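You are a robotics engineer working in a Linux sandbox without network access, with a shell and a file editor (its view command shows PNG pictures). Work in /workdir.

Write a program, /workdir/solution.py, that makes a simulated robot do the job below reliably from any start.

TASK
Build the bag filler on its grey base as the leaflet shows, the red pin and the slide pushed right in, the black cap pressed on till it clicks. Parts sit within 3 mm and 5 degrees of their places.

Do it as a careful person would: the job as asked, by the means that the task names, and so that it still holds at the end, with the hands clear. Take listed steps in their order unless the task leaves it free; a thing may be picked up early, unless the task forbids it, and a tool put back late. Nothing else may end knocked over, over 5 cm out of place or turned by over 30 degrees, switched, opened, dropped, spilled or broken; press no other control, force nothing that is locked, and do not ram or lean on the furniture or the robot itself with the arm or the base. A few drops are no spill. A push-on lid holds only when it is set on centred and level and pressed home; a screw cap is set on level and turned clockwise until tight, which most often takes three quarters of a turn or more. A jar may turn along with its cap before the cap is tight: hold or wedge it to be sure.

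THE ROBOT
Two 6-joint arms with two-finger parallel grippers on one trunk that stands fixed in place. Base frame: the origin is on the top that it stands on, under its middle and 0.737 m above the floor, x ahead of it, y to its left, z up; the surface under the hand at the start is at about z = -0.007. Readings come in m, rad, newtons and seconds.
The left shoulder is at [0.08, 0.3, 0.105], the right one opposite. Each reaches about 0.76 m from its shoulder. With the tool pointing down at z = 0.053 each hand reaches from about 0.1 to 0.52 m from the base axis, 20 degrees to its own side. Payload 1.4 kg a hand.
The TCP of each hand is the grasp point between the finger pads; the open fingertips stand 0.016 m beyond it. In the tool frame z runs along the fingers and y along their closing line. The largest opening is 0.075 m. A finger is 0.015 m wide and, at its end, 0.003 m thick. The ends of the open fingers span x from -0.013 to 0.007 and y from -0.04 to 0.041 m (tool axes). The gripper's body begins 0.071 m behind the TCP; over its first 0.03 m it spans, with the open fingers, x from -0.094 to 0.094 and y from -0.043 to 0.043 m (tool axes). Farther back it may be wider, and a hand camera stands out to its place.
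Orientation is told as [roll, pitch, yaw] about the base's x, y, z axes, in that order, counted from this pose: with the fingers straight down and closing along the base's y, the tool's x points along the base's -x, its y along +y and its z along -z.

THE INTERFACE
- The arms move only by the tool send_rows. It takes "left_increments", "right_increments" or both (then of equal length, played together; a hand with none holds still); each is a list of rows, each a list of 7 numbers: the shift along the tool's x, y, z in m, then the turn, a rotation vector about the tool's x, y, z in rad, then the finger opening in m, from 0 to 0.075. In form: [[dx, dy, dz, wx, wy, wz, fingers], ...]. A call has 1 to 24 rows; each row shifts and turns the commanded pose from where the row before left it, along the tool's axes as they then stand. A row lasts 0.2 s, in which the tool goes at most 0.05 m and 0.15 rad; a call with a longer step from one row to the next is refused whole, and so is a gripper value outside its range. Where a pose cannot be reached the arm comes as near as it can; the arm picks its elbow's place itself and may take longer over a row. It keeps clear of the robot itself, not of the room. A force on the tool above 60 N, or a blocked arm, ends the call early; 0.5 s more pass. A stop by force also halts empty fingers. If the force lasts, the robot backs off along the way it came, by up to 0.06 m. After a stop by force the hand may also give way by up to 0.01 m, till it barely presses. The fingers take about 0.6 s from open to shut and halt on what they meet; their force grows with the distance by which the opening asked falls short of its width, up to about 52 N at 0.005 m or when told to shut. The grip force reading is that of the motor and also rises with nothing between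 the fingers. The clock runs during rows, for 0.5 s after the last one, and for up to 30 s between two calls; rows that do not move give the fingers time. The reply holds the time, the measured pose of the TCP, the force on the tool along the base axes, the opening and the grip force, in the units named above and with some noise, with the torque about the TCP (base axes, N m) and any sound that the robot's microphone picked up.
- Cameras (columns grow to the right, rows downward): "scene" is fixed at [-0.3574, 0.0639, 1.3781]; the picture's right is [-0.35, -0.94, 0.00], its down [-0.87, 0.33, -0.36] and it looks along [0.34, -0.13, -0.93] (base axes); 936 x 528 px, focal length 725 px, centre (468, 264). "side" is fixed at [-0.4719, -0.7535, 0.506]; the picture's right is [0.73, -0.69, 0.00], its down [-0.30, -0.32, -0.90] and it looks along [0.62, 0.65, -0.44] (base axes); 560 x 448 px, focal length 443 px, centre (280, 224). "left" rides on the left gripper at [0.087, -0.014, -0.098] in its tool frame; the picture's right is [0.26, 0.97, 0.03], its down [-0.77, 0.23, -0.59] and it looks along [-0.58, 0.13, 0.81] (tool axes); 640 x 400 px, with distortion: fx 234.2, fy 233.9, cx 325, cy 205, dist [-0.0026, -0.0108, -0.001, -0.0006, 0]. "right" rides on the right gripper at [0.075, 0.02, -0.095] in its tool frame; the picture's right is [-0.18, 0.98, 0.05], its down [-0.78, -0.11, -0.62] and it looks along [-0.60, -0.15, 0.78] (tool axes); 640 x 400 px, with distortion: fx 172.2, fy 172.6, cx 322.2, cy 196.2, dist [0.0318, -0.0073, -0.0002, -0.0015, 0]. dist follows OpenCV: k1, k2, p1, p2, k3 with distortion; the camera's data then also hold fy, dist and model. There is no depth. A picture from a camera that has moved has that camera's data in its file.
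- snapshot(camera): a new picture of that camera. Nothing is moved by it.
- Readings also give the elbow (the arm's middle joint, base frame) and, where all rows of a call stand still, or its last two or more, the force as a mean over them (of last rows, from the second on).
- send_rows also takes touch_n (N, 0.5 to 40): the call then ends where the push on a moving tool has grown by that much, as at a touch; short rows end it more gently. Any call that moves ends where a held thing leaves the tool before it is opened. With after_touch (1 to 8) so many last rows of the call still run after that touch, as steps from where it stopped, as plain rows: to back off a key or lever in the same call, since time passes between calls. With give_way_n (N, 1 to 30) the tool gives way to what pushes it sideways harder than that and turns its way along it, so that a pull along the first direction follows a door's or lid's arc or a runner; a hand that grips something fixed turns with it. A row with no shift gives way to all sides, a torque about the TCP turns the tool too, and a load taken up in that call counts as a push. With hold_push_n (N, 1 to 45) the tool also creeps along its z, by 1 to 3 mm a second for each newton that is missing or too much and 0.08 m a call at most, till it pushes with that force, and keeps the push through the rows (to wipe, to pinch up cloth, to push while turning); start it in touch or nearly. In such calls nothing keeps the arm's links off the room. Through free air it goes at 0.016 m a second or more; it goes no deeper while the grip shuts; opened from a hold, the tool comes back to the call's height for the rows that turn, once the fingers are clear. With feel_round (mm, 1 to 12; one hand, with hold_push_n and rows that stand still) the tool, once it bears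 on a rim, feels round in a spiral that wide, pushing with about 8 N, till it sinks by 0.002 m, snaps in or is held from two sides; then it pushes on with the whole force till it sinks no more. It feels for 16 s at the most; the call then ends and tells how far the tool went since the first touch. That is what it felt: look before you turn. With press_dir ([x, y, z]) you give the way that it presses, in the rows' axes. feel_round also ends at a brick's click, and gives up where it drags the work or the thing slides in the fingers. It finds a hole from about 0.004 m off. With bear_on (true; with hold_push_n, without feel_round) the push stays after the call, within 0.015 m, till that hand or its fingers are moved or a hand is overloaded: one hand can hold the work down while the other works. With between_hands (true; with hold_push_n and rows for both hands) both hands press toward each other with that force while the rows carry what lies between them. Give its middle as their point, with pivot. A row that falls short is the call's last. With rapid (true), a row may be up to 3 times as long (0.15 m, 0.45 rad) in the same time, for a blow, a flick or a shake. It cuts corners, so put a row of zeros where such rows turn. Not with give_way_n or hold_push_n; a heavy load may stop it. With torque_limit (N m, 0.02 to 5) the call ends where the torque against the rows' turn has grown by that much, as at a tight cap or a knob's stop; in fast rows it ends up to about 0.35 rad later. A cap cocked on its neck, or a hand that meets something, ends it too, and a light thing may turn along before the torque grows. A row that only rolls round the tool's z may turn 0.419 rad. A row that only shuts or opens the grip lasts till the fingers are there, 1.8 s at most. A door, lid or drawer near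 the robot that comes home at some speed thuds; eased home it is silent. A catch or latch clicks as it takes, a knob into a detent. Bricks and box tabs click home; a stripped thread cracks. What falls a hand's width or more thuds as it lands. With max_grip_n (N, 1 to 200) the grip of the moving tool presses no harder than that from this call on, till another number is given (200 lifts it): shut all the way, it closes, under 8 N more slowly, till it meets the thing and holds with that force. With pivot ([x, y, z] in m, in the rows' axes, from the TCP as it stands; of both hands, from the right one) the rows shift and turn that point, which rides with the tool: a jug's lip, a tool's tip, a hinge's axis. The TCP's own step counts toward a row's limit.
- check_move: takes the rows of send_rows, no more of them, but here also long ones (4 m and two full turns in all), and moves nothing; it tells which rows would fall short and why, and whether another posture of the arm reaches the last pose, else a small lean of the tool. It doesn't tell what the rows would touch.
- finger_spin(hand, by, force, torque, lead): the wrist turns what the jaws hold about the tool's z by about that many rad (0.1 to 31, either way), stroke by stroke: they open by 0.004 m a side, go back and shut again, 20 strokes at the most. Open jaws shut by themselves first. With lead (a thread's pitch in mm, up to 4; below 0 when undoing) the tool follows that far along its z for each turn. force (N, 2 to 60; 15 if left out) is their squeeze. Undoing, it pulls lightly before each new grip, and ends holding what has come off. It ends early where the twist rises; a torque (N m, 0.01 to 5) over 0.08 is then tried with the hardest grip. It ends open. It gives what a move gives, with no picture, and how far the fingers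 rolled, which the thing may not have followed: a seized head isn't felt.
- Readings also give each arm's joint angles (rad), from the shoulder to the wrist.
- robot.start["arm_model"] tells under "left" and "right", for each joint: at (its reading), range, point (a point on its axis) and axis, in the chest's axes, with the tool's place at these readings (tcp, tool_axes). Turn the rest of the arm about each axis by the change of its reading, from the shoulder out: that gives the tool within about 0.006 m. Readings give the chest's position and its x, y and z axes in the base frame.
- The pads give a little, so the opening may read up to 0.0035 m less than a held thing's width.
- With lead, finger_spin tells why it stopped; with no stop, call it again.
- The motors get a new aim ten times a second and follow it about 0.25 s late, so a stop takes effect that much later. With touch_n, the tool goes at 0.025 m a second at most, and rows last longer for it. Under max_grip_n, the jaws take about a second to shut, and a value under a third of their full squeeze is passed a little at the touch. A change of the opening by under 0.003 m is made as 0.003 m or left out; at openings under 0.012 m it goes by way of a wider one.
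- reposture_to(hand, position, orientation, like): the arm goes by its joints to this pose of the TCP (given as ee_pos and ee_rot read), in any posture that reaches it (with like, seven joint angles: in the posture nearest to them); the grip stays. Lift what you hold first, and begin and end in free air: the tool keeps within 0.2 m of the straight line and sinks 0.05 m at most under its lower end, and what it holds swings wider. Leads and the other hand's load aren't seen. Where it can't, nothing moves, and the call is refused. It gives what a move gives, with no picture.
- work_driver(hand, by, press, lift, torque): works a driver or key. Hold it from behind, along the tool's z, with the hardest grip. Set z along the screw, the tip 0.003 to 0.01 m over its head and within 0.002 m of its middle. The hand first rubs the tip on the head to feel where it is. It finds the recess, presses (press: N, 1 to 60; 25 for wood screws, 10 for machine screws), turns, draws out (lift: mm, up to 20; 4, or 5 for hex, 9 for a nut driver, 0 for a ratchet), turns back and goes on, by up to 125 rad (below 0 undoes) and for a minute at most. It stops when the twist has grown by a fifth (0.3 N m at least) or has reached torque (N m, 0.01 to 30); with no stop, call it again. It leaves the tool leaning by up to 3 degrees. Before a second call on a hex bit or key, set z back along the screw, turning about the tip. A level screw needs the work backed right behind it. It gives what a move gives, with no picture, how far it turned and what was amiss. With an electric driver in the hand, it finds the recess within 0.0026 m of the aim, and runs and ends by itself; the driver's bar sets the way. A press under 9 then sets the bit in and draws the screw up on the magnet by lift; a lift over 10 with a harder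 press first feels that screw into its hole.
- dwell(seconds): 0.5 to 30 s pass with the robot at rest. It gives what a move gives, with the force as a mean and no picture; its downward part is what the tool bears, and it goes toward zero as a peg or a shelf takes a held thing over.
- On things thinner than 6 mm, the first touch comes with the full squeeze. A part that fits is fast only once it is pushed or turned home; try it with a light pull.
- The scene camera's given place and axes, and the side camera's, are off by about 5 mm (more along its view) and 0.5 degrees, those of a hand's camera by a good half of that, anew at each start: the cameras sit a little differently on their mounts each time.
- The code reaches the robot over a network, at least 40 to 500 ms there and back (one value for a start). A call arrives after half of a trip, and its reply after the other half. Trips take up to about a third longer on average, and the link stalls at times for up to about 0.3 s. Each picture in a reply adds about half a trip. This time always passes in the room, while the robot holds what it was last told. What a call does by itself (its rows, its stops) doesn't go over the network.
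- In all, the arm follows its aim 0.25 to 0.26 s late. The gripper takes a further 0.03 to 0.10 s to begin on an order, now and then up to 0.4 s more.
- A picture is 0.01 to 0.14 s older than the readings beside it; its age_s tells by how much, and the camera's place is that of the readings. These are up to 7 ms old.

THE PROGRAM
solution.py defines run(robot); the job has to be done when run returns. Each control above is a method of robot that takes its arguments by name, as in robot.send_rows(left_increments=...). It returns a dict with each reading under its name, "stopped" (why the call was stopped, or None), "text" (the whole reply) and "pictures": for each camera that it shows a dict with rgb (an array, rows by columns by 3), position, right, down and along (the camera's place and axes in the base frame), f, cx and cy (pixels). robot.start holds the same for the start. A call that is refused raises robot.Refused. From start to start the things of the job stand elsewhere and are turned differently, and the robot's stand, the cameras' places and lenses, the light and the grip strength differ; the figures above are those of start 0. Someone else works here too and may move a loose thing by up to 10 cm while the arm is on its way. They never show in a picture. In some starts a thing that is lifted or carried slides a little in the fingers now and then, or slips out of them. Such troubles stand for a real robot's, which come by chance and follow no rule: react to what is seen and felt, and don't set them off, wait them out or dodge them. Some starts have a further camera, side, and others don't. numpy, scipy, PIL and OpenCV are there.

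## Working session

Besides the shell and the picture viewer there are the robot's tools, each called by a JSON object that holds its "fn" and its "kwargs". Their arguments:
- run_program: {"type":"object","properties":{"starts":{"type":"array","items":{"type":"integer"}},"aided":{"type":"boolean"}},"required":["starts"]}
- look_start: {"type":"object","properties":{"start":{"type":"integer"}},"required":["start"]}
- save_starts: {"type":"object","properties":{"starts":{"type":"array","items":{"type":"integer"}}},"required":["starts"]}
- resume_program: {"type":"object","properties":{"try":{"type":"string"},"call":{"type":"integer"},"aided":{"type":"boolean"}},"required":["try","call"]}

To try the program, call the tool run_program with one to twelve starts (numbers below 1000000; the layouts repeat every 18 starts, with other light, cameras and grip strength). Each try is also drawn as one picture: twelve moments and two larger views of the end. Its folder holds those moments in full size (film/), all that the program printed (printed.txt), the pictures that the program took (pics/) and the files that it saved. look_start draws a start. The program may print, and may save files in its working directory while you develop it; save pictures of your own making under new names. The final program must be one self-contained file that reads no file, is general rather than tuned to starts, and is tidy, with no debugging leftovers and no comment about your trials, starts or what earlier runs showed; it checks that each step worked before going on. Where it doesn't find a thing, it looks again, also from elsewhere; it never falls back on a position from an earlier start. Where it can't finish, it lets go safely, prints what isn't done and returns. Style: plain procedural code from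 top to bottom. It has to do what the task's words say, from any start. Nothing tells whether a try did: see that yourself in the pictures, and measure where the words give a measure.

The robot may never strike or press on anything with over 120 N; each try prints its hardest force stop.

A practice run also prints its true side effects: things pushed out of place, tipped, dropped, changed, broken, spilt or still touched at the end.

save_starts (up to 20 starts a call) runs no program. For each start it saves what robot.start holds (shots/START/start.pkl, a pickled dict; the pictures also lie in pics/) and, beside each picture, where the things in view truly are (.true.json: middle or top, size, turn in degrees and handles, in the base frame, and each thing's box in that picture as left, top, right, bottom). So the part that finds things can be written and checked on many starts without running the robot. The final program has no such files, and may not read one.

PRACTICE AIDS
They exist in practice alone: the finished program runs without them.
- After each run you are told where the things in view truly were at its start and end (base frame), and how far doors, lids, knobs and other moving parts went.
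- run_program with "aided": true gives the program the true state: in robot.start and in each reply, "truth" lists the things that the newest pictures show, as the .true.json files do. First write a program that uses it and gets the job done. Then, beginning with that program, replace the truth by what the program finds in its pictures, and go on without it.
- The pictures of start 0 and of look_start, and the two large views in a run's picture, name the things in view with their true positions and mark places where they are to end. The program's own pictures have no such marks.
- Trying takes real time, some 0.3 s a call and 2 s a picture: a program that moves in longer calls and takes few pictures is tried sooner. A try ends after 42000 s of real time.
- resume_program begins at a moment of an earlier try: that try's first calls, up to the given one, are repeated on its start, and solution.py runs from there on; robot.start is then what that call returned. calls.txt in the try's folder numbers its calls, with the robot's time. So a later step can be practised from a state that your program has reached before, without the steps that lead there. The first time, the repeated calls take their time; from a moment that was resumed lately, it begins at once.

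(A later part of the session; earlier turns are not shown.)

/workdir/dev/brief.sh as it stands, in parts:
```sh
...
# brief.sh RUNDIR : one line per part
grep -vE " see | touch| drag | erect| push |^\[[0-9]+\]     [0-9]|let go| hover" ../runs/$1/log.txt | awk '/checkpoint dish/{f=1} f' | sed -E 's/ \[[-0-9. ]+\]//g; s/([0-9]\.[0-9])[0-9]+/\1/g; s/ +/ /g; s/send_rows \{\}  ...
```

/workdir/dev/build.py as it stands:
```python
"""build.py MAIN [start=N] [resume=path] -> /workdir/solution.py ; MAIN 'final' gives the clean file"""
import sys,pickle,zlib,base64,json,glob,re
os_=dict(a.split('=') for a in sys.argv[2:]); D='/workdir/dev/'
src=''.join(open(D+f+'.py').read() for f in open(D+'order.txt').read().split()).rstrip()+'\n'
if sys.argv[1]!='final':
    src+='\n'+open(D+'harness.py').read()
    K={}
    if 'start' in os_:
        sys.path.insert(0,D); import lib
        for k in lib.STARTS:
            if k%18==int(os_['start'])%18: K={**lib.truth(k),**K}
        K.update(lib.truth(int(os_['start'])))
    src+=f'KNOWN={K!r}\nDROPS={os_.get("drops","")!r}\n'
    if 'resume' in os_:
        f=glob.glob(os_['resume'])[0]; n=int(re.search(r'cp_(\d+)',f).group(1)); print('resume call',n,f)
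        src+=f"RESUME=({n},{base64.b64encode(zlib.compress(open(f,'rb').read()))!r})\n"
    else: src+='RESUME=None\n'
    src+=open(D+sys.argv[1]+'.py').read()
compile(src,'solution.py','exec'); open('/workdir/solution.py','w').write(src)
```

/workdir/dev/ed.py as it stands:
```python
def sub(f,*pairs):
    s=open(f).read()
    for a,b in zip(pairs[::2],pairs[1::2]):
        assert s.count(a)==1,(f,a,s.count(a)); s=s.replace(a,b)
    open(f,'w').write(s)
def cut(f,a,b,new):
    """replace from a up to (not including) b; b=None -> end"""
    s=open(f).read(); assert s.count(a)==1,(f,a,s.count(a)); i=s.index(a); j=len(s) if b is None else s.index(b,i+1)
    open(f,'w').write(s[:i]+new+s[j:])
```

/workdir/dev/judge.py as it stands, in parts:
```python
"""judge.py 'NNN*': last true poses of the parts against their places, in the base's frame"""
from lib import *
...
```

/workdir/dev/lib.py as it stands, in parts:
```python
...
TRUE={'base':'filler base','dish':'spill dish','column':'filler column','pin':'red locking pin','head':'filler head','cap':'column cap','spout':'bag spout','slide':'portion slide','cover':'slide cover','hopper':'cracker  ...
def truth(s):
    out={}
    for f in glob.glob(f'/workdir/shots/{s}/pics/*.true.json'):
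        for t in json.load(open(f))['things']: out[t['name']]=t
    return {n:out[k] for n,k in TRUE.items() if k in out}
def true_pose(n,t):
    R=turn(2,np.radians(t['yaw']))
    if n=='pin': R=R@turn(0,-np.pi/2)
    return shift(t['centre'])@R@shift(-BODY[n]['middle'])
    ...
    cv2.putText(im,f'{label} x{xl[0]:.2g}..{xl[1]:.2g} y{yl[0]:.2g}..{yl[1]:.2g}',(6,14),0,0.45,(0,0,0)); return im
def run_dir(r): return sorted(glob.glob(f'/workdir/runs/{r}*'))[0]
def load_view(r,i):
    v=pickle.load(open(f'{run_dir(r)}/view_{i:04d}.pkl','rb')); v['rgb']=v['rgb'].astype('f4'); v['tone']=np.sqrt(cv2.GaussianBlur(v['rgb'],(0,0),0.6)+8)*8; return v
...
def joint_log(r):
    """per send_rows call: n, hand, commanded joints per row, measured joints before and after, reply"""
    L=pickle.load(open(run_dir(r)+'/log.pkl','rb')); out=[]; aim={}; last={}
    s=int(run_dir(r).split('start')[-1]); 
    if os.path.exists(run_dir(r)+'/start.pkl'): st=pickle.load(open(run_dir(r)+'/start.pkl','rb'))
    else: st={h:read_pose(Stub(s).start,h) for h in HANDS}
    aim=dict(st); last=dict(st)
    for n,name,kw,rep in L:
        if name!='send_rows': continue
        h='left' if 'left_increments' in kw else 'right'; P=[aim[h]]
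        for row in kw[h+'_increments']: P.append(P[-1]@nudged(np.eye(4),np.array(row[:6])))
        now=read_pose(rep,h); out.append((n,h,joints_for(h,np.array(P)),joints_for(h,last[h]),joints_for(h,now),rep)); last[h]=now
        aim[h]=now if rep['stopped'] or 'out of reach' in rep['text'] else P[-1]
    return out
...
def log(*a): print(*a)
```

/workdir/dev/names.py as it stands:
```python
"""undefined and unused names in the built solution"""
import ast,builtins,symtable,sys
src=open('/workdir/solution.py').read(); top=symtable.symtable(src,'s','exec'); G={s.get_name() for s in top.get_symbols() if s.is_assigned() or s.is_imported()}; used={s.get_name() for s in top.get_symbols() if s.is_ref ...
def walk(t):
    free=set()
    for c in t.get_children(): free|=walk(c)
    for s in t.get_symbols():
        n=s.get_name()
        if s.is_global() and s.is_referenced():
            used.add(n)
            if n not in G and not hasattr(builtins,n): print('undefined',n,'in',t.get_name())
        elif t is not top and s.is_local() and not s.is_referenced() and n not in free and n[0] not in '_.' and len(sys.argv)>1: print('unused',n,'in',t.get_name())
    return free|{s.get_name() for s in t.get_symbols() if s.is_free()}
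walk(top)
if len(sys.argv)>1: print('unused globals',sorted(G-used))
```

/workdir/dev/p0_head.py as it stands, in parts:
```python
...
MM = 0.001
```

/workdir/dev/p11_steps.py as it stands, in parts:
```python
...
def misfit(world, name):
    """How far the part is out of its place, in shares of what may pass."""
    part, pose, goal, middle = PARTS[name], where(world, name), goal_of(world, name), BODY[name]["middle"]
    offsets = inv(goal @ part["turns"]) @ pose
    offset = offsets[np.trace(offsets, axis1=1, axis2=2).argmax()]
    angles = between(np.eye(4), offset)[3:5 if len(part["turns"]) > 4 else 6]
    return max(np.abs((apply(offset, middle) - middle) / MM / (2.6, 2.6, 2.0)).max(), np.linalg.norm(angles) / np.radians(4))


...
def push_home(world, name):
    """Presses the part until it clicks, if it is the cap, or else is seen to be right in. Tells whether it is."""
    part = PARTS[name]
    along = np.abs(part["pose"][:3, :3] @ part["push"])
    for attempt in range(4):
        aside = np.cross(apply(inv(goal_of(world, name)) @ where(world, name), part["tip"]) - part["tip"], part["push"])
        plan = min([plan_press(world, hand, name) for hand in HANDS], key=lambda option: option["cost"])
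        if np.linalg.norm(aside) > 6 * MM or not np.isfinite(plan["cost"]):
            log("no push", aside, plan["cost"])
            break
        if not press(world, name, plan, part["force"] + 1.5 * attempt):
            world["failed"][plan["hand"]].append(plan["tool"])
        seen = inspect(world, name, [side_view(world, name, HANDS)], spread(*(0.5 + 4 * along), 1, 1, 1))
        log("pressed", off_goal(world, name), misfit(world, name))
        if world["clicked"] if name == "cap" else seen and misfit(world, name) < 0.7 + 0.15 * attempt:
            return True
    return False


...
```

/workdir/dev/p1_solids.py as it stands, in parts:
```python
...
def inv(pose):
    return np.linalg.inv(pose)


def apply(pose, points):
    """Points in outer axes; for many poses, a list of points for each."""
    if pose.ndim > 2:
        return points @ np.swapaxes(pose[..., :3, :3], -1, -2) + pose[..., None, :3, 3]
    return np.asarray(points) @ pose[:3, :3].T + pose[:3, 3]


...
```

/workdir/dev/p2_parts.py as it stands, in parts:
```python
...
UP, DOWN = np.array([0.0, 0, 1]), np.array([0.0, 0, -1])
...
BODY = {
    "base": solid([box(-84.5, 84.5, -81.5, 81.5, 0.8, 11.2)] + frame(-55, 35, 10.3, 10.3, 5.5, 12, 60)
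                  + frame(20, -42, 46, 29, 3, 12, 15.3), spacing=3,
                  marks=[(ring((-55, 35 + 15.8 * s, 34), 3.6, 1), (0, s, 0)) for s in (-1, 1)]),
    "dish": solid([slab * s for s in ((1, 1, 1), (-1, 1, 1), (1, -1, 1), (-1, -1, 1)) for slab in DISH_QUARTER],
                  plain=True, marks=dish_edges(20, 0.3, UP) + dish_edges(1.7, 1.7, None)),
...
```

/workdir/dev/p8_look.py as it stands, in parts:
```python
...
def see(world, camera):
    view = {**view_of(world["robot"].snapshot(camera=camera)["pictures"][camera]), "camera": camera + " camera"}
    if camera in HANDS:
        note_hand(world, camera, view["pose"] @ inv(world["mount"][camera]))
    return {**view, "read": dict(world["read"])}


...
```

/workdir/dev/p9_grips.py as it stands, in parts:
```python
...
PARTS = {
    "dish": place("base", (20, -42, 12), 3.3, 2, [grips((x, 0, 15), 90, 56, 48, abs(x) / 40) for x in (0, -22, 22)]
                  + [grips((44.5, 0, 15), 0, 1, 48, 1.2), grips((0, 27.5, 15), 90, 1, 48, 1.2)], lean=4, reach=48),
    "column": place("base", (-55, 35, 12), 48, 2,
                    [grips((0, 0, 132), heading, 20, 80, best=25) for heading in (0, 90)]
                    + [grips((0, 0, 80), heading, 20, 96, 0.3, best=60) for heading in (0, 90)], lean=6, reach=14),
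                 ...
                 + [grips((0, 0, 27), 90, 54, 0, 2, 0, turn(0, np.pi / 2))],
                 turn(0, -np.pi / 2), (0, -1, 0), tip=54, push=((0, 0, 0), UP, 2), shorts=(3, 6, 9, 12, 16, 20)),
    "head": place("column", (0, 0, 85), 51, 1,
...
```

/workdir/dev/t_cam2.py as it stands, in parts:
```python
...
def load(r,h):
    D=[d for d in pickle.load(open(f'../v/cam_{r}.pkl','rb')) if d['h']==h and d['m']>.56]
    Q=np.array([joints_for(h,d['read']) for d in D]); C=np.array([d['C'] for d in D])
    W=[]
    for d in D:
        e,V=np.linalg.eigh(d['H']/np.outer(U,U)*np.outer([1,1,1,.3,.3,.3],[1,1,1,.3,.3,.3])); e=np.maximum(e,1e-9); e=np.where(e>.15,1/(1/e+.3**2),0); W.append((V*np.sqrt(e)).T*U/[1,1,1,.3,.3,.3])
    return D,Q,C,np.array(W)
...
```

```bash
cd /workdir/dev; export OMP_NUM_THREADS=1 OPENBLAS_NUM_THREADS=1; cat > depth.py <<'E'
"""depth.py PART 'NNN*': true offset along base y over time (mean per phase)"""
from lib import *
N={v:k for k,v in TRUE.items()}; k=sys.argv[1]
def goal(n): return np.eye(4) if n=='base' else goal(PARTS[n]['parent'])@PARTS[n]['pose']
for d in sorted(sum([glob.glob(f'/workdir/runs/{r}') for r in sys.argv[2:]],[])):
    if not os.path.exists(d+'/log.pkl'): continue
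    L=pickle.load(open(d+'/log.pkl','rb')); rows=[]
    cps=sorted(int(f.split('cp_')[1][:4]) for f in glob.glob(d+'/cp_*'))
    pr=[int(l[1:l.index(']')]) for l in open(d+'/log.txt') if '  press ' in l]
    for n,name,kw,rep in L:
        if name!='snapshot' or not rep.get('truth'): continue
        ts=rep['truth']['things'] if isinstance(rep['truth'],dict) else rep['truth']; T={N[t['name']]:t for t in ts if t['name'] in N}
        if 'base' in T and k in T:
            o=(apply(inv(true_pose('base',T['base'])),T[k]['centre'])-apply(goal(k),BODY[k]['middle']))*1e3
            if abs(o[0])<4 and abs(o[2])<4 and abs(o[1])<25: rows.append((sum(n>c for c in cps+pr),o[1]))
    rows=np.array(rows).reshape(-1,2); print(d.split('/')[-1],*[f'{rows[rows[:,0]==p,1].mean():.1f}' for p in np.unique(rows[:,0])])
E
python3 depth.py pin '02[356]*'; python3 depth.py slide '02[356]*'; awk -F'[][]' '$2>=175 && $2<=235' ../runs/026_start9/log.txt | grep -v "base+" | cut -c1-170 | sed -n '/hover/,/checkpoint/p' | head -40
```

```text
023_start0 -2.0 -0.8 -0.8 -0.8
023_start1 -7.0 -1.9 -1.9 -1.9
023_start12 -3.9 0.1 0.1 -0.1 -0.9 -0.9 -0.9 -0.9 -0.9 -0.9 -0.9
023_start2 -11.0 -0.8 -0.8 -0.8 -0.8 -0.8 -0.8 -0.8 -0.8 -0.8 -0.8
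023_start4 -7.4 -3.6 -1.3 -1.3 -1.3 -1.3 -1.3 -1.3 -1.3 -1.3 -1.3 -1.3
023_start7 -15.6 -1.6 -1.6 -1.6 -1.6 -1.6 -1.6 -1.6 -1.6 -1.6 -1.6
025_start0 -9.6 -1.3 -1.3 -1.1 -1.3 -1.3 -1.3 -1.3 -1.3 -1.3 -1.3 -2.0 -2.0 -2.0 -2.0 -2.0 -2.0 -2.0 -2.0 -2.0
025_start1 -4.8 -1.7 -1.7 -1.7 -1.7 -1.7 -1.7 -2.9
025_start8 -12.2 -0.5 -0.7 -1.5 -1.5 -1.5 -1.5 -1.5 -1.5 -1.5 -1.5
026_start11
026_start13 -3.0 -0.8 -0.8 -1.0 -1.8 -1.8 -1.8 -1.8 -1.8 -1.8
026_start15
026_start16 -8.0 -0.8 -0.8 -0.8 -0.8 -0.8 -0.8 -0.8 -0.8 -0.8 -0.8
026_start17 -9.9 -1.8 -1.8 -1.8 -1.8 -1.8 -1.8 -1.8 -1.8 -1.8
026_start5 -1.0 -1.0 -1.0 -1.0 -1.0 -1.0 -1.0 -1.0 -1.0 -1.0
026_start9 -11.7 -1.7 -1.7 -1.7 -2.7 -2.7 -2.7 -2.7 -2.7 -2.7 -2.7
023_start0
023_start1
023_start12 -6.0 1.0 0.5 0.0 0.0
023_start2 -7.0 -1.9 -1.7 -1.0 -1.9
023_start4 -6.2 -0.1 -0.1 -0.2 -0.2
023_start7 -5.9 0.2 -0.6 -0.8 -0.8
025_start0 -4.6 0.7 0.7 0.7 0.0
025_start1
025_start8 -4.8 0.3 0.3 0.3 0.3
026_start11
026_start13 -4.8 0.3 0.2 -0.7 -0.7
026_start15
026_start16 -7.4 -0.3 -0.4 -1.3 -1.3
026_start17 -6.2 -1.2 -1.2 -1.2 -1.2
026_start5 -5.3 0.9 0.7 -0.1 -0.1
026_start9 -7.2 0.8 0.6 -0.4 -0.8
[222]  hover [-0.2 -43.3 -0.4 -0.0 -0.2 -0.0]
[223]  touch [0.2 -34.1 -1.0 0.1 0.4 0.3]
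[224]  push  [-0.0 -7.7 -0.5 -0.1 0.2 0.2] [-3.7, 2.9, 0.2]
[225]  push  [-0.9 -7.0 -0.3 -0.0 0.5 0.1] [-4.4, 4.2, 0.2]
[226]  relax [-1.0 -7.7 -0.4 -0.0 0.5 0.2]
[231]  see l230,r231 pin 71/77 71/76 73/76 moved [-3.0 -0.1 -1.6 0.0 -2.0 0.7] err [1.2 2.9 -1.6] yaw 16.0 tilt 87.9/94
[231] let go True [-0.6 -10.5 -2.3 2.2 0.4 0.6] 5.250522757978248
[231] let go True [-0.6 -10.5 -2.3 2.2 0.4 0.6] 5.250522757978248
```

```bash
cd /workdir/runs; for r in 023_start2 023_start7 025_start0 025_start1 025_start8 026_start13 026_start16 026_start17 026_start5 026_start9; do echo $r; grep -A12 "  press " $r/log.txt | grep -v "see \|^--\|send_rows\|checkpoint" | awk '/  press /{p=$0; n=0; next} /\]     [23]\.0 /{s=$0} /pressed/{if(s)print "   ",s,$0; s=""}' | cut -c1-150; done; cd ../dev; python3 -c "
from lib import *
print(truth(0)['pin'],truth(0)['slide'],BODY['slide']['middle'],np.ptp(BODY['slide']['corners'],axis=0))"
```

```text
023_start2
    [153]     2.0 [-0.9 -0.3 -1.4 -0.0 0.3 -0.1] [-3.2, -1.9, 0.4] [157] pressed [0.5 -0.8 -0.2 1.2 -0.0 2.3] 0.6578357322325286
    [330]     3.0 [0.6 1.2 -0.4 -0.4 -0.1 0.3] [0.0, -0.3, 0.1] [334] pressed [-0.2 -1.5 0.5 0.2 0.3 -0.5] 0.5935428174698085
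023_start7
    [151]     2.0 [2.1 2.2 0.7 0.4 -0.4 -0.2] [-1.5, 2.4, 0.1] [155] pressed [-0.6 0.0 -0.8 1.6 -0.0 0.8] 0.4484811947848149
    [319]     3.0 [0.8 -1.5 0.5 -0.7 -0.7 0.0] [-1.0, -1.0, 0.6] [323] pressed [0.3 -0.3 0.5 0.5 1.0 -1.1] 0.3827975564381604
025_start0
    [154]     2.0 [0.7 -0.1 0.1 0.2 -0.2 0.0] [2.5, -0.4, -0.3] [159] pressed [0.1 -0.7 -1.1 0.7 0.0 -0.9] 0.3317571431558971
    [588]     3.0 [-1.9 -0.4 0.9 0.2 -0.0 0.2] [2.6, -0.4, -0.1] [593] pressed [0.2 -0.4 0.9 0.0 -0.7 -0.3] 0.4364121682262634
025_start1
    [177]     2.0 [0.1 0.6 0.2 0.2 -0.0 0.1] [-2.9, -1.5, -0.6] [181] pressed [0.1 -0.2 -1.5 0.3 -0.0 1.0] 0.5131743215625303
025_start8
    [146]     2.0 [0.2 0.1 1.7 -0.7 -0.0 0.4] [-1.4, 0.2, 1.1] [150] pressed [-0.1 -0.2 -1.0 0.6 -0.0 -1.6] 0.4300244897302841
    [347]     3.0 [2.9 2.8 1.0 -0.3 0.2 0.7] [-1.3, -2.8, -1.6] [352] pressed [-0.2 -0.5 0.8 0.1 0.1 -0.2] 0.4177658046645785
026_start13
    [219]     2.0 [1.4 -3.2 4.1 -1.4 -1.1 0.1] [1.4, -2.3, 0.2] [224] pressed [-0.2 -0.1 -0.7 -0.0 -0.0 -0.9] 0.2857601609231546
    [410]     3.0 [0.4 -0.0 1.7 -0.4 -0.0 0.1] [0.5, -1.6, -2.2] [415] pressed [-0.2 -0.3 0.7 0.0 0.6 -0.0] 0.3576632162279811
026_start16
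    [222]     2.0 [-2.2 0.4 -1.0 0.2 0.3 -0.0] [-0.3, -0.1, -1.1] [226] pressed [-0.0 -1.1 -0.1 0.5 -0.0 0.3] 0.5294171812984406
    [423]     3.0 [0.4 0.3 2.0 -0.7 -0.3 0.4] [0.3, -0.2, 0.4] [428] pressed [-0.3 0.0 0.2 0.0 0.6 0.1] 0.16314472458249635
026_start17
    [210]     2.0 [0.3 -0.6 0.3 -0.3 -0.4 -0.0] [-1.6, -2.0, 0.5] [214] pressed [-0.3 -1.0 1.1 -1.1 -0.0 0.6] 0.5011656398162083
    [399]     3.0 [-0.2 -0.3 2.0 -1.0 -0.6 0.1] [-0.6, -1.4, 0.8] [403] pressed [-0.1 -0.7 0.4 0.0 0.7 -0.7] 0.29083427259692995
026_start5
    [155]     2.0 [0.5 0.2 -1.1 0.1 -0.4 -0.1] [4.8, 0.5, -0.8] [160] pressed [-0.3 -0.7 -0.5 0.4 -0.0 -0.8] 0.3449043727191542
    [333]     3.0 [-1.9 0.4 -0.3 -0.1 0.5 0.1] [2.9, 0.0, -0.2] [338] pressed [0.3 0.1 0.6 0.2 -0.3 0.3] 0.32507556923119796
026_start9
    [239]     2.0 [0.8 0.2 1.8 0.4 -0.7 -0.2] [-0.5, 2.0, -0.4] [243] pressed [-0.1 -0.5 -0.7 0.6 -0.0 -0.6] 0.2716313453596988
{'name': 'red locking pin', 'centre': [0.223, 0.253, 0.017], 'size': [0.018, 0.018, 0.054], 'yaw': -96.0, 'tilt': 90, 'foot_top_z': [0.008, 0.026]} {'name': 'portion slide', 'centre': [0.215, -0.292, 0.014], 'size': [0.058, 0.126, 0.042], 'yaw': -145.0, 'tilt': 0, 'foot_top_z': [-0.007, 0.035]} [0.   0.01 0.02] [0.06 0.13 0.04]
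```

```bash
cd /workdir/dev; cat > t.py <<'E'
from ed import *
sub('p11_steps.py','''    return max(np.abs((apply(offset, middle) - middle) / MM / (2.6, 2.6, 2.0)).max(), np.linalg.norm(angles) / np.radians(4))''',
'''    limits = (2.6 - np.abs(part["push"]) * (1.0 if part["force"] else 0.6)) * MM
    return max(np.abs((apply(offset, middle) - middle) / limits).max(), np.linalg.norm(angles) / np.radians(4))''','misfit(world, name) < 0.7 + 0.15 * attempt','misfit(world, name) < 0.85 + 0.2 * attempt')
sub('p9_grips.py','push=((0, 0, 0), UP, 2)','push=((0, 0, 0), UP, 3)')
sub('judge.py',"    bad=[","    if 'pin' in last: last['pin'][1]+=1.1\n    bad=[")
E
python3 t.py; python3 build.py m6 drops=dish,dish; python3 names.py; df -h /workdir | tail -1
```

```text
undefined lead in state
/dev/vda        252G  6.4G   75G   8% /
```

{"fn": "run_program", "kwargs": {"starts": [1,3,4,24,10,14,15,11], "aided": true}}

```text
start 1: the program ran to its end; ended at 1039 s after 476 calls; force stops 0; side effects: none; picture: runs/028_start1/film.png
truly, at the start (base frame, m): filler base middle [0.248, 0.185, 0.021], turned -81.0 degrees; spill dish middle [0.39, 0.224, 0.001], turned -98.0 degrees; filler column middle [0.325, 0.657, 0.075], turned -163.0 degrees; red locking pin middle [0.153, 0.521, 0.015], turned -85.0 degrees; filler head middle [0.255, 0.429, 0.031], turned -120.0 degrees; bag spout middle [0.041, 0.107, 0.018], turned 58.0 degrees; portion slide middle [0.275, -0.023, 0.012], turned 12.0 degrees; slide cover middle [0.381, -0.039, 0.002], turned 176.0 degrees; cracker hopper middle [0.531, -0.109, 0.033], turned 123.0 degrees; hopper lid middle [0.417, 0.073, 0.005], turned -93.0 degrees; column cap middle [0.137, 0.401, 0.006], turned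 10.0 degrees; jaw cover middle [0.36, -0.311, -0.004], turned 10.0 degrees; brass terminal nut middle [0.371, -0.362, -0.002], turned -82.0 degrees; insulating bar middle [0.389, -0.219, -0.003], turned 11.0 degrees; filler leaflet middle [0.567, 0.268, 0.124], turned -80.0 degrees; black arm grip middle [0.561, -0.245, 0.0], turned -81.0 degrees
truly, at the end (base frame, m): filler base middle [0.248, 0.185, 0.021], turned -81.0 degrees; spill dish middle [0.21, 0.158, 0.013], turned -81.0 degrees; filler column middle [0.274, 0.245, 0.087], turned 99.0 degrees; red locking pin middle [0.269, 0.244, 0.025], turned -80.0 degrees; filler head middle [0.254, 0.194, 0.12], turned -81.0 degrees; bag spout middle [0.209, 0.158, 0.088], turned 142.0 degrees; portion slide middle [0.292, 0.171, 0.14], turned -81.0 degrees; slide cover middle [0.286, 0.17, 0.152], turned -81.0 degrees; cracker hopper middle [0.287, 0.169, 0.189], turned 159.0 degrees; hopper lid middle [0.287, 0.168, 0.238], turned -160.0 degrees; column cap middle [0.274, 0.244, 0.17], turned -97.0 degrees
the dish has slipped out of the fingers
the slide has slipped out of the fingers
the bag filler is built

start 3: the program ran to its end; ended at 1737 s after 700 calls; force stops 0; side effects: none; picture: runs/028_start3/film.png
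truly, at the start (base frame, m): filler base middle [0.336, 0.051, 0.026], turned -99.0 degrees; spill dish middle [0.475, 0.08, 0.006], turned 85.0 degrees; filler column middle [0.385, 0.192, 0.08], turned -10.0 degrees; red locking pin middle [0.343, 0.396, 0.02], turned -99.0 degrees; filler head middle [0.404, 0.304, 0.036], turned -107.0 degrees; bag spout middle [0.215, -0.066, 0.023], turned -173.0 degrees; portion slide middle [0.31, -0.226, 0.017], turned 154.0 degrees; slide cover middle [0.109, 0.057, 0.007], turned -90.0 degrees; cracker hopper middle [0.543, -0.255, 0.038], turned 113.0 degrees; hopper lid middle [0.452, -0.117, 0.01], turned -101.0 degrees; column cap middle [0.261, 0.393, 0.003], turned -97.0 degrees; filler parts board middle [0.43, 0.312, 0.011], turned -99.0 degrees; insulating bar middle [0.288, -0.4, 0.002], turned 5.0 degrees; black arm grip middle [0.443, -0.461, 0.004], turned -127.0 degrees; jaw cover middle [0.192, -0.468, 0.001], turned -21.0 degrees; brass terminal nut middle [0.243, -0.569, 0.002], turned -61.0 degrees
truly, at the end (base frame, m): filler base middle [0.353, 0.048, 0.026], turned -106.0 degrees; spill dish middle [0.308, 0.04, 0.018], turned 74.0 degrees; filler column middle [0.402, 0.09, 0.092], turned -106.0 degrees; red locking pin middle [0.397, 0.092, 0.029], turned -110.0 degrees; filler head middle [0.362, 0.054, 0.124], turned -106.0 degrees; bag spout middle [0.308, 0.04, 0.092], turned -119.0 degrees; portion slide middle [0.386, 0.016, 0.145], turned -106.0 degrees; slide cover middle [0.38, 0.017, 0.157], turned -106.0 degrees; cracker hopper middle [0.379, 0.016, 0.194], turned 153.0 degrees; hopper lid middle [0.379, 0.015, 0.243], turned -88.0 degrees; column cap middle [0.402, 0.09,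 0.175], turned -145.0 degrees
the dish has slipped out of the fingers
the dish has slipped out of the fingers
the head has slipped out of the fingers
the bag filler is built

start 4: the program ran to its end; ended at 1339 s after 625 calls; force stops 0; side effects: none; picture: runs/028_start4/film.png
truly, at the start (base frame, m): filler base middle [0.343, 0.332, 0.023], turned -95.0 degrees; spill dish middle [0.158, 0.262, 0.003], turned -97.0 degrees; filler column middle [0.338, 0.743, 0.077], turned -55.0 degrees; red locking pin middle [0.286, 0.655, 0.017], turned -91.0 degrees; filler head middle [0.427, 0.531, 0.033], turned 44.0 degrees; bag spout middle [0.176, 0.396, 0.02], turned -47.0 degrees; portion slide middle [0.309, 0.11, 0.014], turned 142.0 degrees; slide cover middle [0.488, 0.355, 0.004], turned 81.0 degrees; cracker hopper middle [0.488, 0.011, 0.035], turned -134.0 degrees; hopper lid middle [0.454, 0.126, 0.007], turned 113.0 degrees; column cap middle [0.083, 0.604, 0.0], turned -71.0 degrees; brass terminal nut middle [0.335, -0.242, -0.001], turned -136.0 degrees; heating element middle [0.426, -0.397, 0.015], turned -74.0 degrees; element board middle [0.426, -0.397, 0.005], turned -74.0 degrees; jaw cover middle [0.365, -0.172, -0.002], turned -8.0 degrees; brass terminal nut middle [0.241, -0.298, -0.001], turned -81.0 degrees
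truly, at the end (base frame, m): filler base middle [0.343, 0.332, 0.023], turned -95.0 degrees; spill dish middle [0.3, 0.315, 0.015], turned -94.0 degrees; filler column middle [0.382, 0.383, 0.089], turned -95.0 degrees; red locking pin middle [0.377, 0.385, 0.026], turned -98.0 degrees; filler head middle [0.351, 0.339, 0.122], turned -95.0 degrees; bag spout middle [0.3, 0.315, 0.09], turned -126.0 degrees; portion slide middle [0.383, 0.307, 0.142], turned -95.0 degrees; slide cover middle [0.375, 0.307, 0.154], turned 85.0 degrees; cracker hopper middle [0.375, 0.306, 0.191], turned -91.0 degrees; hopper lid middle [0.376, 0.304, 0.24], turned 140.0 degrees; column cap middle [0.382, 0.382, 0.172], turned -166.0 degrees
the dish has slipped out of the fingers
the dish has slipped out of the fingers
the bag filler is built

start 24: the program ran to its end; ended at 1295 s after 563 calls; force stops 0; side effects: none; picture: runs/028_start24/film.png
truly, at the start (base frame, m): filler base middle [0.329, 0.116, 0.026], turned -88.0 degrees; spill dish middle [0.206, -0.021, 0.006], turned -177.0 degrees; filler column middle [0.376, 0.248, 0.08], turned 68.0 degrees; red locking pin middle [0.26, 0.443, 0.02], turned -88.0 degrees; filler head middle [0.498, 0.572, 0.024], turned 154.0 degrees; bag spout middle [0.161, 0.247, 0.023], turned 12.0 degrees; portion slide middle [0.372, -0.158, 0.017], turned -14.0 degrees; slide cover middle [0.46, 0.143, 0.007], turned 94.0 degrees; cracker hopper middle [0.479, -0.223, 0.038], turned -15.0 degrees; hopper lid middle [0.441, -0.035, 0.01], turned -89.0 degrees; column cap middle [0.262, 0.277, 0.011], turned 136.0 degrees; insulating bar middle [0.311, -0.329, 0.002], turned -18.0 degrees; filler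 parts board middle [0.361, 0.375, 0.011], turned -88.0 degrees; jaw cover middle [0.303, -0.41, 0.001], turned -2.0 degrees; black arm grip middle [0.488, -0.456, 0.004], turned -81.0 degrees; brass terminal nut middle [0.252, -0.521, 0.002], turned -124.0 degrees
truly, at the end (base frame, m): filler base middle [0.329, 0.116, 0.026], turned -88.0 degrees; spill dish middle [0.288, 0.095, 0.018], turned 93.0 degrees; filler column middle [0.362, 0.172, 0.092], turned 92.0 degrees; red locking pin middle [0.356, 0.172, 0.03], turned -100.0 degrees; filler head middle [0.336, 0.124, 0.125], turned -88.0 degrees; bag spout middle [0.288, 0.094, 0.093], turned 179.0 degrees; portion slide middle [0.371, 0.096, 0.145], turned -89.0 degrees; slide cover middle [0.365, 0.096, 0.157], turned 92.0 degrees; cracker hopper middle [0.365, 0.095, 0.194], turned 29.0 degrees; hopper lid middle [0.364, 0.094, 0.243], turned -145.0 degrees; column cap middle [0.362, 0.171, 0.175], turned 123.0 degrees
the dish has slipped out of the fingers
the bag filler is built

start 10: the program ran to its end; ended at 437 s after 186 calls; force stops 0; side effects: none; picture: runs/028_start10/film.png
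truly, at the start (base frame, m): filler base middle [0.32, 0.288, 0.026], turned -96.0 degrees; spill dish middle [0.456, 0.297, 0.006], turned -88.0 degrees; filler column middle [0.49, 0.605, 0.088], turned 106.0 degrees; red locking pin middle [0.287, 0.628, 0.02], turned -106.0 degrees; filler head middle [0.386, 0.476, 0.036], turned 71.0 degrees; bag spout middle [0.133, 0.199, 0.023], turned 104.0 degrees; portion slide middle [0.134, 0.062, 0.017], turned 9.0 degrees; slide cover middle [0.327, 0.028, 0.007], turned 51.0 degrees; cracker hopper middle [0.43, -0.094, 0.038], turned -71.0 degrees; hopper lid middle [0.443, 0.06, 0.01], turned -174.0 degrees; column cap middle [0.136, 0.474, 0.003], turned 160.0 degrees; black arm grip middle [0.502, -0.252, 0.004], turned -65.0 degrees; brass terminal nut middle [0.265, -0.303, 0.002], turned -104.0 degrees; heating element middle [0.375, -0.442, 0.018], turned -99.0 degrees; jaw cover middle [0.267, -0.254, 0.001], turned -1.0 degrees; element board middle [0.375, -0.442, 0.008], turned -99.0 degrees
truly, at the end (base frame, m): filler base middle [0.319, 0.288, 0.026], turned -96.0 degrees; spill dish middle [0.275, 0.273, 0.018], turned -96.0 degrees; filler column middle [0.36, 0.339, 0.092], turned 84.0 degrees; red locking pin middle [0.287, 0.628, 0.02], turned -106.0 degrees; filler head middle [0.386, 0.476, 0.036], turned 71.0 degrees; bag spout middle [0.133, 0.199, 0.023], turned 104.0 degrees; portion slide middle [0.134, 0.062, 0.017], turned 9.0 degrees; slide cover middle [0.327, 0.028, 0.007], turned 51.0 degrees; cracker hopper middle [0.43, -0.094, 0.038], turned -71.0 degrees; hopper lid middle [0.443, 0.06, 0.01], turned -174.0 degrees; column cap middle [0.136, 0.474, 0.003], turned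 160.0 degrees; filler leaflet middle [0.619, 0.265, 0.128], turned -94.0 degrees; filler parts board middle [0.363, 0.533, 0.011], turned -106.0 degrees
CRASH

start 14: the program ran to its end; ended at 1239 s after 540 calls; force stops 0; side effects: none; picture: runs/028_start14/film.png
truly, at the start (base frame, m): filler base middle [0.319, 0.174, 0.024], turned -99.0 degrees; spill dish middle [0.232, -0.017, 0.004], turned -124.0 degrees; filler column middle [0.457, 0.6, 0.078], turned 94.0 degrees; red locking pin middle [0.278, 0.478, 0.018], turned -94.0 degrees; filler head middle [0.435, 0.421, 0.034], turned 46.0 degrees; bag spout middle [0.151, 0.05, 0.021], turned 90.0 degrees; portion slide middle [0.159, -0.189, 0.015], turned 82.0 degrees; slide cover middle [0.465, 0.177, 0.005], turned -98.0 degrees; cracker hopper middle [0.415, -0.219, 0.036], turned -62.0 degrees; hopper lid middle [0.366, -0.077, 0.008], turned -100.0 degrees; column cap middle [0.171, 0.423, 0.001], turned -8.0 degrees; insulating bar middle [0.256, -0.329, 0.0], turned -8.0 degrees; black arm grip middle [0.455, -0.434, 0.003], turned -112.0 degrees; brass terminal nut middle [0.265, -0.473, 0.001], turned -73.0 degrees; jaw cover middle [0.21, -0.413, 0.0], turned 17.0 degrees; filler parts board middle [0.372, 0.401, 0.009], turned -94.0 degrees
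truly, at the end (base frame, m): filler base middle [0.319, 0.174, 0.024], turned -99.0 degrees; spill dish middle [0.274, 0.162, 0.016], turned -100.0 degrees; filler column middle [0.362, 0.223, 0.09], turned -99.0 degrees; red locking pin middle [0.356, 0.225, 0.028], turned -102.0 degrees; filler head middle [0.327, 0.181, 0.123], turned -99.0 degrees; bag spout middle [0.275, 0.161, 0.091], turned 156.0 degrees; portion slide middle [0.356, 0.146, 0.144], turned -99.0 degrees; slide cover middle [0.351, 0.148, 0.156], turned 81.0 degrees; cracker hopper middle [0.351, 0.147, 0.193], turned -8.0 degrees; hopper lid middle [0.352, 0.147, 0.242], turned -63.0 degrees; column cap middle [0.362, 0.222, 0.173], turned -110.0 degrees
the dish has slipped out of the fingers
the bag filler is built

start 15: the program ran to its end; ended at 1670 s after 679 calls; force stops 0; side effects: none; picture: runs/028_start15/film.png
truly, at the start (base frame, m): filler base middle [0.304, 0.033, 0.025], turned -173.0 degrees; spill dish middle [0.46, 0.066, 0.005], turned -84.0 degrees; filler column middle [0.558, 0.34, 0.079], turned -141.0 degrees; red locking pin middle [0.165, 0.334, 0.019], turned -74.0 degrees; filler head middle [0.271, 0.296, 0.035], turned -88.0 degrees; bag spout middle [0.34, -0.089, 0.022], turned 28.0 degrees; portion slide middle [0.332, -0.286, 0.016], turned -173.0 degrees; slide cover middle [0.157, -0.129, 0.006], turned -168.0 degrees; cracker hopper middle [0.585, -0.199, 0.037], turned -168.0 degrees; hopper lid middle [0.467, -0.097, 0.009], turned -77.0 degrees; column cap middle [0.089, 0.14, 0.002], turned -2.0 degrees; insulating bar middle [0.373, -0.394, 0.001], turned 41.0 degrees; filler parts board middle [0.279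, 0.293, 0.01], turned -74.0 degrees; black arm grip middle [0.556, -0.372, 0.004], turned -40.0 degrees; jaw cover middle [0.411, -0.479, 0.0], turned 12.0 degrees; brass terminal nut middle [0.453, -0.547, 0.002], turned -119.0 degrees
truly, at the end (base frame, m): filler base middle [0.306, 0.078, 0.025], turned -168.0 degrees; spill dish middle [0.277, 0.114, 0.017], turned 12.0 degrees; filler column middle [0.366, 0.055, 0.091], turned -168.0 degrees; filler head middle [0.315, 0.073, 0.124], turned -168.0 degrees; bag spout middle [0.278, 0.115, 0.092], turned -6.0 degrees; portion slide middle [0.293, 0.033, 0.144], turned -168.0 degrees; slide cover middle [0.292, 0.04, 0.156], turned -168.0 degrees; cracker hopper middle [0.292, 0.041, 0.193], turned -112.0 degrees; hopper lid middle [0.291, 0.041, 0.242], turned -49.0 degrees; column cap middle [0.365, 0.055, 0.174], turned 99.0 degrees
the head has slipped out of the fingers
the pin has slipped out of the fingers
the bag filler is built

start 11: the program ran to its end; ended at 239 s after 119 calls; force stops 0; side effects: none; picture: runs/028_start11/film.png
truly, at the start (base frame, m): filler base middle [0.291, -0.073, 0.022], turned 86.0 degrees; spill dish middle [0.445, -0.011, 0.002], turned -96.0 degrees; filler column middle [0.11, 0.182, 0.012], turned 99.0 degrees; red locking pin middle [0.236, 0.289, 0.016], turned -91.0 degrees; filler head middle [0.484, 0.419, 0.021], turned -110.0 degrees; bag spout middle [0.433, -0.311, 0.019], turned -109.0 degrees; portion slide middle [0.258, -0.374, 0.013], turned -98.0 degrees; slide cover middle [0.155, -0.203, 0.003], turned -107.0 degrees; cracker hopper middle [0.575, -0.302, 0.034], turned -92.0 degrees; hopper lid middle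 [0.44, -0.194, 0.006], turned -75.0 degrees; column cap middle [0.069, 0.166, -0.001], turned -155.0 degrees; filler parts board middle [0.334, 0.218, 0.007], turned -91.0 degrees; insulating bar middle [0.329, -0.51, -0.002], turned 2.0 degrees; black arm grip middle [0.539, -0.552, 0.001], turned -126.0 degrees; jaw cover middle [0.351, -0.592, -0.003], turned 13.0 degrees; filler leaflet middle [0.615, 0.023, 0.125], turned -90.0 degrees
truly, at the end (base frame, m): filler base middle [0.291, -0.073, 0.022], turned 86.0 degrees; spill dish middle [0.44, -0.088, 0.002], turned 179.0 degrees; filler column middle [0.11, 0.182, 0.012], turned 99.0 degrees; red locking pin middle [0.236, 0.289, 0.016], turned -91.0 degrees; filler head middle [0.484, 0.419, 0.021], turned -110.0 degrees; bag spout middle [0.433, -0.311, 0.019], turned -109.0 degrees; portion slide middle [0.258, -0.374, 0.013], turned -98.0 degrees; slide cover middle [0.155, -0.203, 0.003], turned -107.0 degrees; cracker hopper middle [0.575, -0.302, 0.034], turned -92.0 degrees; hopper lid middle [0.44, -0.194, 0.006], turned -75.0 degrees; column cap middle [0.069, 0.166, -0.001], turned -155.0 degrees
the dish has slipped out of the fingers
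not in place: dish, column, pin, head, cap, spout, slide, cover, hopper, lid
```

```bash
cd /workdir/dev; export OMP_NUM_THREADS=1 OPENBLAS_NUM_THREADS=1; python3 judge.py '028*' | cut -c1-150; python3 moves.py '028*' | cut -c1-400; grep -h -B0 "DROP\|slipped" ../runs/028*/log.txt | tr '\n' ';' | sed 's/ has slipped out of the fingers//g'; echo; grep -A30 Traceback ../runs/028_start10/log.txt | grep -v "\^" | tail -12 | cut -c1-200; awk -F'[][]' '$2>=62' ../runs/028_start11/log.txt | cut -c1-170 | head -50
```

```text
028_start1 476 calls OK dis0.9 col0.4 pin0.6 hea1.0 cap2.2 spo1.1 sli1.2 cov1.3 hop1.9 lid1.2
028_start10 186 calls BAD dis0.7 col0.6 pin[-280, -97, -10, 0, 0] head[-185, 40, -89, -13, 0] cap[-111, -237, -170, 0, 0]
028_start11 119 calls BAD  dish[-25, -108, -12, -87, 0] column[297, 163, -76, 13, 84] pin[412, 51, -10, 0, 0]
028_start14 540 calls OK dis1.3 col0.5 pin1.5 hea0.7 cap2.2 spo1.4 sli1.2 cov0.8 hop1.6 lid1.2
028_start15 679 calls OK dis1.2 col1.2 pin0.6 hea0.2 cap2.2 spo1.6 sli1.2 cov1.4 hop1.3 lid1.2
028_start24 563 calls OK dis0.7 col0.4 pin0.8 hea0.9 cap2.2 spo0.7 sli1.1 cov1.2 hop1.6 lid1.6
028_start3 700 calls OK dis1.1 col1.3 pin1.1 hea1.3 cap2.0 spo1.2 sli1.5 cov1.7 hop1.9 lid1.2
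028_start4 625 calls OK dis1.0 col1.1 pin1.0 hea1.1 cap2.2 spo0.8 sli0.8 cov2.0 hop1.6 lid2.3
028_start1 
028_start10 
028_start11 
028_start14 
028_start15 174-178(pin) head [3,-2,56,1]; 178-180(pin) head [155,197,61,30]; 180-184(pin) head [29,56,-128,-54]; 200-204(pin) board [-1,3,0,-1]; 286-290(pin) base [-3,38,0,-1]; 295-299(pin) base [5,7,0,6]
028_start24 
028_start3 270-282(pin) base [17,-3,0,-7]; 384-386(head) spout [7,7,0,3]
028_start4 110-117(dish) cover [7,0,0,-1]; 126-134(dish) cover [8,-6,0,3]
[63] DROP dish [1.5 -0.4 10.7];[65] the dish;--;[88] DROP dish [-1.0 0.2 -0.4];--;[309] the slide;--;[78] DROP dish [2.9 -1.6 12.3];--;[85] DROP dish [-1.5 -0.5 11.5];--;[64] DROP dish [-1.1 -1.1 13.5];--;[76] DROP dish [107.3 -31.4 1.9];[78] the dish;--;[81] DROP dish [2.0 -2.4 8.6];--;[89] DROP dish [0.1 -1.0 20.3];[91] the dish;--;[63] DROP dish [0.6 -2.1 11.0];--;[71] DROP dish [2.5 -0.2 14.0];--;[181] the head;--;[296] the pin;--;[63] DROP dish [1.3 -0.6 10.0];--;[72] DROP dish [3.6 -1.9 21.7];[74] the dish;--;[54] DROP dish [39.8 -24.4 79.2];[56] the dish;--;[97] DROP dish [1.9 -1.5 11.0];[99] the dish;--;[364] the head;--;[67] DROP dish [-11.0 -113.9 107.9];--;[69] the dish;--;[89] DROP dish [1.6 -0.3 18.4];[91] the dish;
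    seen = inspect(world, name, [see(world, hand) for hand in hands], slack)
  File "solution.py", line 1950, in inspect
    views = [view for view in views if view and see_work(world, view)]
  File "solution.py", line 1117, in see_work
    return recognise(world, [view], world["built"], [unsure(world, "base", spread(far, far, 0, 0, 0, 3)) for far in (6, 32)])
  File "solution.py", line 2223, in recognise
    before = small(world); was = where(world, names[0]); DEV["m"] = []; ok = _rec(world, views, names, others, **kw)
  File "solution.py", line 1104, in recognise
    match, after = fit(at_readings(fitted, view["read"]), view, shapes_of(names))
  File "solution.py", line 2221, in fit
    match, fitted = _fit(world, view, shapes); DEV.setdefault("m", []).append(match); return match, fitted
  File "solution.py", line 718, in fit
[62]  see r62 dish 82 82 82 55 moved [-0.0 -0.2 0.1 -0.2 0.2 0.1] err [-1.0 0.5 0.3] yaw 0.1 tilt 6.0/6
[64] DROP dish [-1.1 -1.1 13.5]
[68]  see r68 base 70 70 70 moved [-0.0 0.2 0.1 -0.0 -0.0 0.0] err [-1.6 -2.0 0.3] yaw 0.0 tilt 0.5/0
[70]  see l70 base 61 63 62 moved [-0.2 0.1 0.0 -0.1 -0.0 0.1] err [-1.8 -1.9 0.3] yaw 0.1 tilt 0.5/0
[70]  see l70,r68 dish 44/25 62/64 67/72 58/47 moved [0.2 -0.9 -12.7 -1.3 -0.9 -0.4] err [-1.4 -1.6 -2.2] yaw 0.4 tilt 2.4/3
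[70] grip won't do False
[70] set down
[72]  see r72 dish 81 81 81 68 moved [0.4 0.4 -0.4 0.5 -0.1 0.3] err [1.2 -3.4 -2.3] yaw -0.2 tilt 8.8/9
[74]  see r74 dish 77 77 77 70 moved [-0.2 -0.1 -0.3 0.0 0.4 0.0] err [0.3 -2.5 -2.7] yaw 0.5 tilt 0.6/1
[76] DROP dish [107.3 -31.4 1.9]
[78] the dish has slipped out of the fingers
[83]  find dish 0.74 17s [540.4 -541.7 -10.9]
[85]  see r85 dish 47 60 moved [6.2 -5.1 -4.1 4.3 1.8 3.1] err [109.0 -460.3 -7.5] yaw -35.2 tilt 16.7/0
[85] dish left cost inf spots 0 [11.1 0.0 18.0] [0.7 0.0 -0.7] [0.0 1.0 0.0]
[88]  see r88 dish 58 71 moved [14.9 -6.7 -11.3 0.7 -1.2 0.8] err [123.7 -467.1 -18.8] yaw -34.4 tilt 16.2/0
[88] dish left cost inf spots 0 [11.1 0.0 18.0] [0.7 0.0 -0.7] [0.0 1.0 0.0]
[91]  see r91 dish 45 65 moved [-9.5 4.4 0.8 2.4 2.1 0.8] err [114.6 -463.1 -18.1] yaw -33.7 tilt 19.3/0
[91] dish left cost inf spots 0 [11.1 0.0 18.0] [0.7 0.0 -0.7] [0.0 1.0 0.0]
[94]  see r94 dish 68 73 moved [10.0 -4.9 -2.8 -3.0 -2.8 -0.7] err [124.1 -467.5 -20.7] yaw -34.4 tilt 15.2/0
[94] dish left cost inf spots 0 [11.1 0.0 18.0] [0.7 0.0 -0.7] [0.0 1.0 0.0]
[97]  see r97 dish 74 76 moved [-0.3 -1.4 -0.3 -0.6 0.3 -0.7] err [123.8 -468.8 -21.0] yaw -35.1 tilt 15.1/0
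[97] dish left cost inf spots 0 [11.1 0.0 18.0] [0.7 0.0 -0.7] [0.0 1.0 0.0]
[100]  see r100 dish 58 74 moved [2.6 -2.4 -6.5 1.0 1.7 -0.2] err [126.7 -471.4 -27.6] yaw -35.3 tilt 17.1/0
[100] dish left cost inf spots 0 [11.1 0.0 18.0] [0.7 0.0 -0.7] [0.0 1.0 0.0]
[103]  see r103 dish 48 83 moved [10.2 -4.6 -3.4 -3.2 -9.0 2.5] err [135.4 -475.4 -30.7] yaw -32.7 tilt 8.1/0
[103] dish left cost inf spots 0 [11.1 0.0 18.0] [0.7 0.0 -0.7] [0.0 1.0 0.0]
[106]  see r106 dish 52 85 moved [5.7 1.5 -20.5 2.5 2.3 -0.0] err [141.5 -474.3 -51.3] yaw -32.8 tilt 11.4/0
[106] dish left cost inf spots 0 [11.1 0.0 18.0] [0.7 0.0 -0.7] [0.0 1.0 0.0]
[109]  see r109 dish 43 86 moved [1.8 -11.0 13.4 -5.5 -2.9 -1.7] err [142.8 -484.4 -37.7] yaw -34.4 tilt 5.7/0
[109] dish left cost inf spots 0 [11.1 0.0 18.0] [0.7 0.0 -0.7] [0.0 1.0 0.0]
[112]  see r112 dish 36 84 moved [-14.4 10.4 -9.2 4.8 4.3 0.4] err [129.1 -474.9 -47.1] yaw -34.1 tilt 12.0/0
[112] dish left cost inf spots 0 [11.1 0.0 18.0] [0.7 0.0 -0.7] [0.0 1.0 0.0]
[115]  see r115 dish 84 87 moved [-1.7 -0.8 -0.7 -0.6 0.2 -0.4] err [127.5 -475.6 -47.8] yaw -34.4 tilt 11.7/0
[115] dish left cost inf spots 0 [11.1 0.0 18.0] [0.7 0.0 -0.7] [0.0 1.0 0.0]
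[119] == checkpoint end 506s
[119] end 506s 62 pics
```

```bash
cd /workdir/dev; export OMP_NUM_THREADS=1 OPENBLAS_NUM_THREADS=1; tail -12 ../runs/028_start10/log.txt | grep -v "\^" | cut -c1-160 | tail -7; awk -F'[][]' '$2>=255 && $2<=284' ../runs/028_start3/log.txt | cut -c1-170; cat > t.py <<'E'
from lib import *
r='028_start11'; print(sorted(f[-8:-4] for f in glob.glob(run_dir(r)+'/view_00[78]*')))
V=[load_view(r,i) for i in (79,82,83)]
cv2.imwrite('/workdir/v/a.png',np.hstack([V[1]['rgb'],V[2]['rgb'][:400,200:800]])[...,::-1])
E
python3 t.py
```

```text
    w, vt = gufunc(a, signature=signature)
    raise LinAlgError("Eigenvalues did not converge")
numpy.linalg.LinAlgError: Eigenvalues did not converge

[186] == checkpoint end 606s
[186] end 606s 65 pics
[257]  see l257 pin 63 65 moved [-0.3 -0.5 0.6 0.2 1.3 0.2] err [2.6 2.5 -1.7] yaw -0.3 tilt 89.3/90
[259]  see l259 pin 61 62 moved [0.4 0.0 0.0 0.1 0.6 -0.0] err [2.9 2.5 -2.0] yaw -0.3 tilt 89.8/90
[263]  see l263 pin 72 73 45 35 moved [4.5 -0.4 -0.2 0.4 2.5 0.6] err [6.7 3.0 -2.7] yaw 0.1 tilt 92.4/90
[265]  see l265 pin 72 73 70 46 moved [0.7 0.1 0.0 0.1 0.4 0.1] err [7.8 1.4 -1.5] yaw 3.2 tilt 85.1/98
[268]  see l268 base++ 67 68 65 moved [-0.6 0.2 0.0 -0.0 0.0 0.0] err [-1.1 2.7 -0.8] yaw -0.1 tilt 0.1/0
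[270]  see r270 base++ 65 65 62 moved [-0.1 -0.2 0.1 -0.0 0.0 -0.0] err [-1.2 2.5 -0.8] yaw -0.1 tilt 0.1/0
[270]  see r270,l268 pin 58/59 68/59 49/31 0/31 moved [-1.8 0.1 0.1 -0.5 -2.1 1.5] err [6.9 3.5 -0.7] yaw 2.0 tilt 88.1/92
[272]  hover [-0.1 -42.5 0.8 0.3 -0.1 -0.0]
[273]  touch [-0.5 -36.4 0.8 0.1 -0.2 0.1]
[274]  push  [1.1 -30.7 1.4 0.4 -0.1 0.0] [1.3, -0.9, 0.2]
[275]  push  [1.4 -16.0 -7.6 -2.3 0.1 -1.2] [-5.6, 0.0, 2.0]
[276]  push  [0.6 -9.4 -3.5 -1.4 0.1 -0.7] [-4.4, 0.7, 0.2]
[277]  push  [-3.8 8.2 9.3 2.8 -0.1 1.9] [-3.5, 1.3, -3.5]
[278]  relax [-3.3 6.8 8.5 2.5 0.0 1.5]
[283]  see l282 base++ 35 65 48 moved [18.9 -2.6 -0.1 -0.0 -0.0 -7.1] err [0.9 2.8 -0.9] yaw -0.2 tilt 0.1/0
[283]  see r283 base++ 55 56 56 moved [-2.3 -1.4 -0.0 0.0 0.0 -0.7] err [-1.4 1.4 -0.9] yaw -1.0 tilt 0.1/0
[283]  see l282,r283 pin 34/33 37/44 45/21 NOT SEEN [0.0 0.0 0.0 0.0 0.0 0.0] err [53.0 -8.5 21.1] yaw -8.1 tilt 87.6/90
[283] let go False [-1.6 5.6 8.4 2.5 0.3 0.9] 3.683041975607851
['0070', '0072', '0074', '0079', '0082', '0083', '0085', '0086', '0088', '0089'][ WARN:0@0.698] global loadsave.cpp:1063 imwrite_ Unsupported depth image for selected encoder is fallbacked to CV_8U.
```

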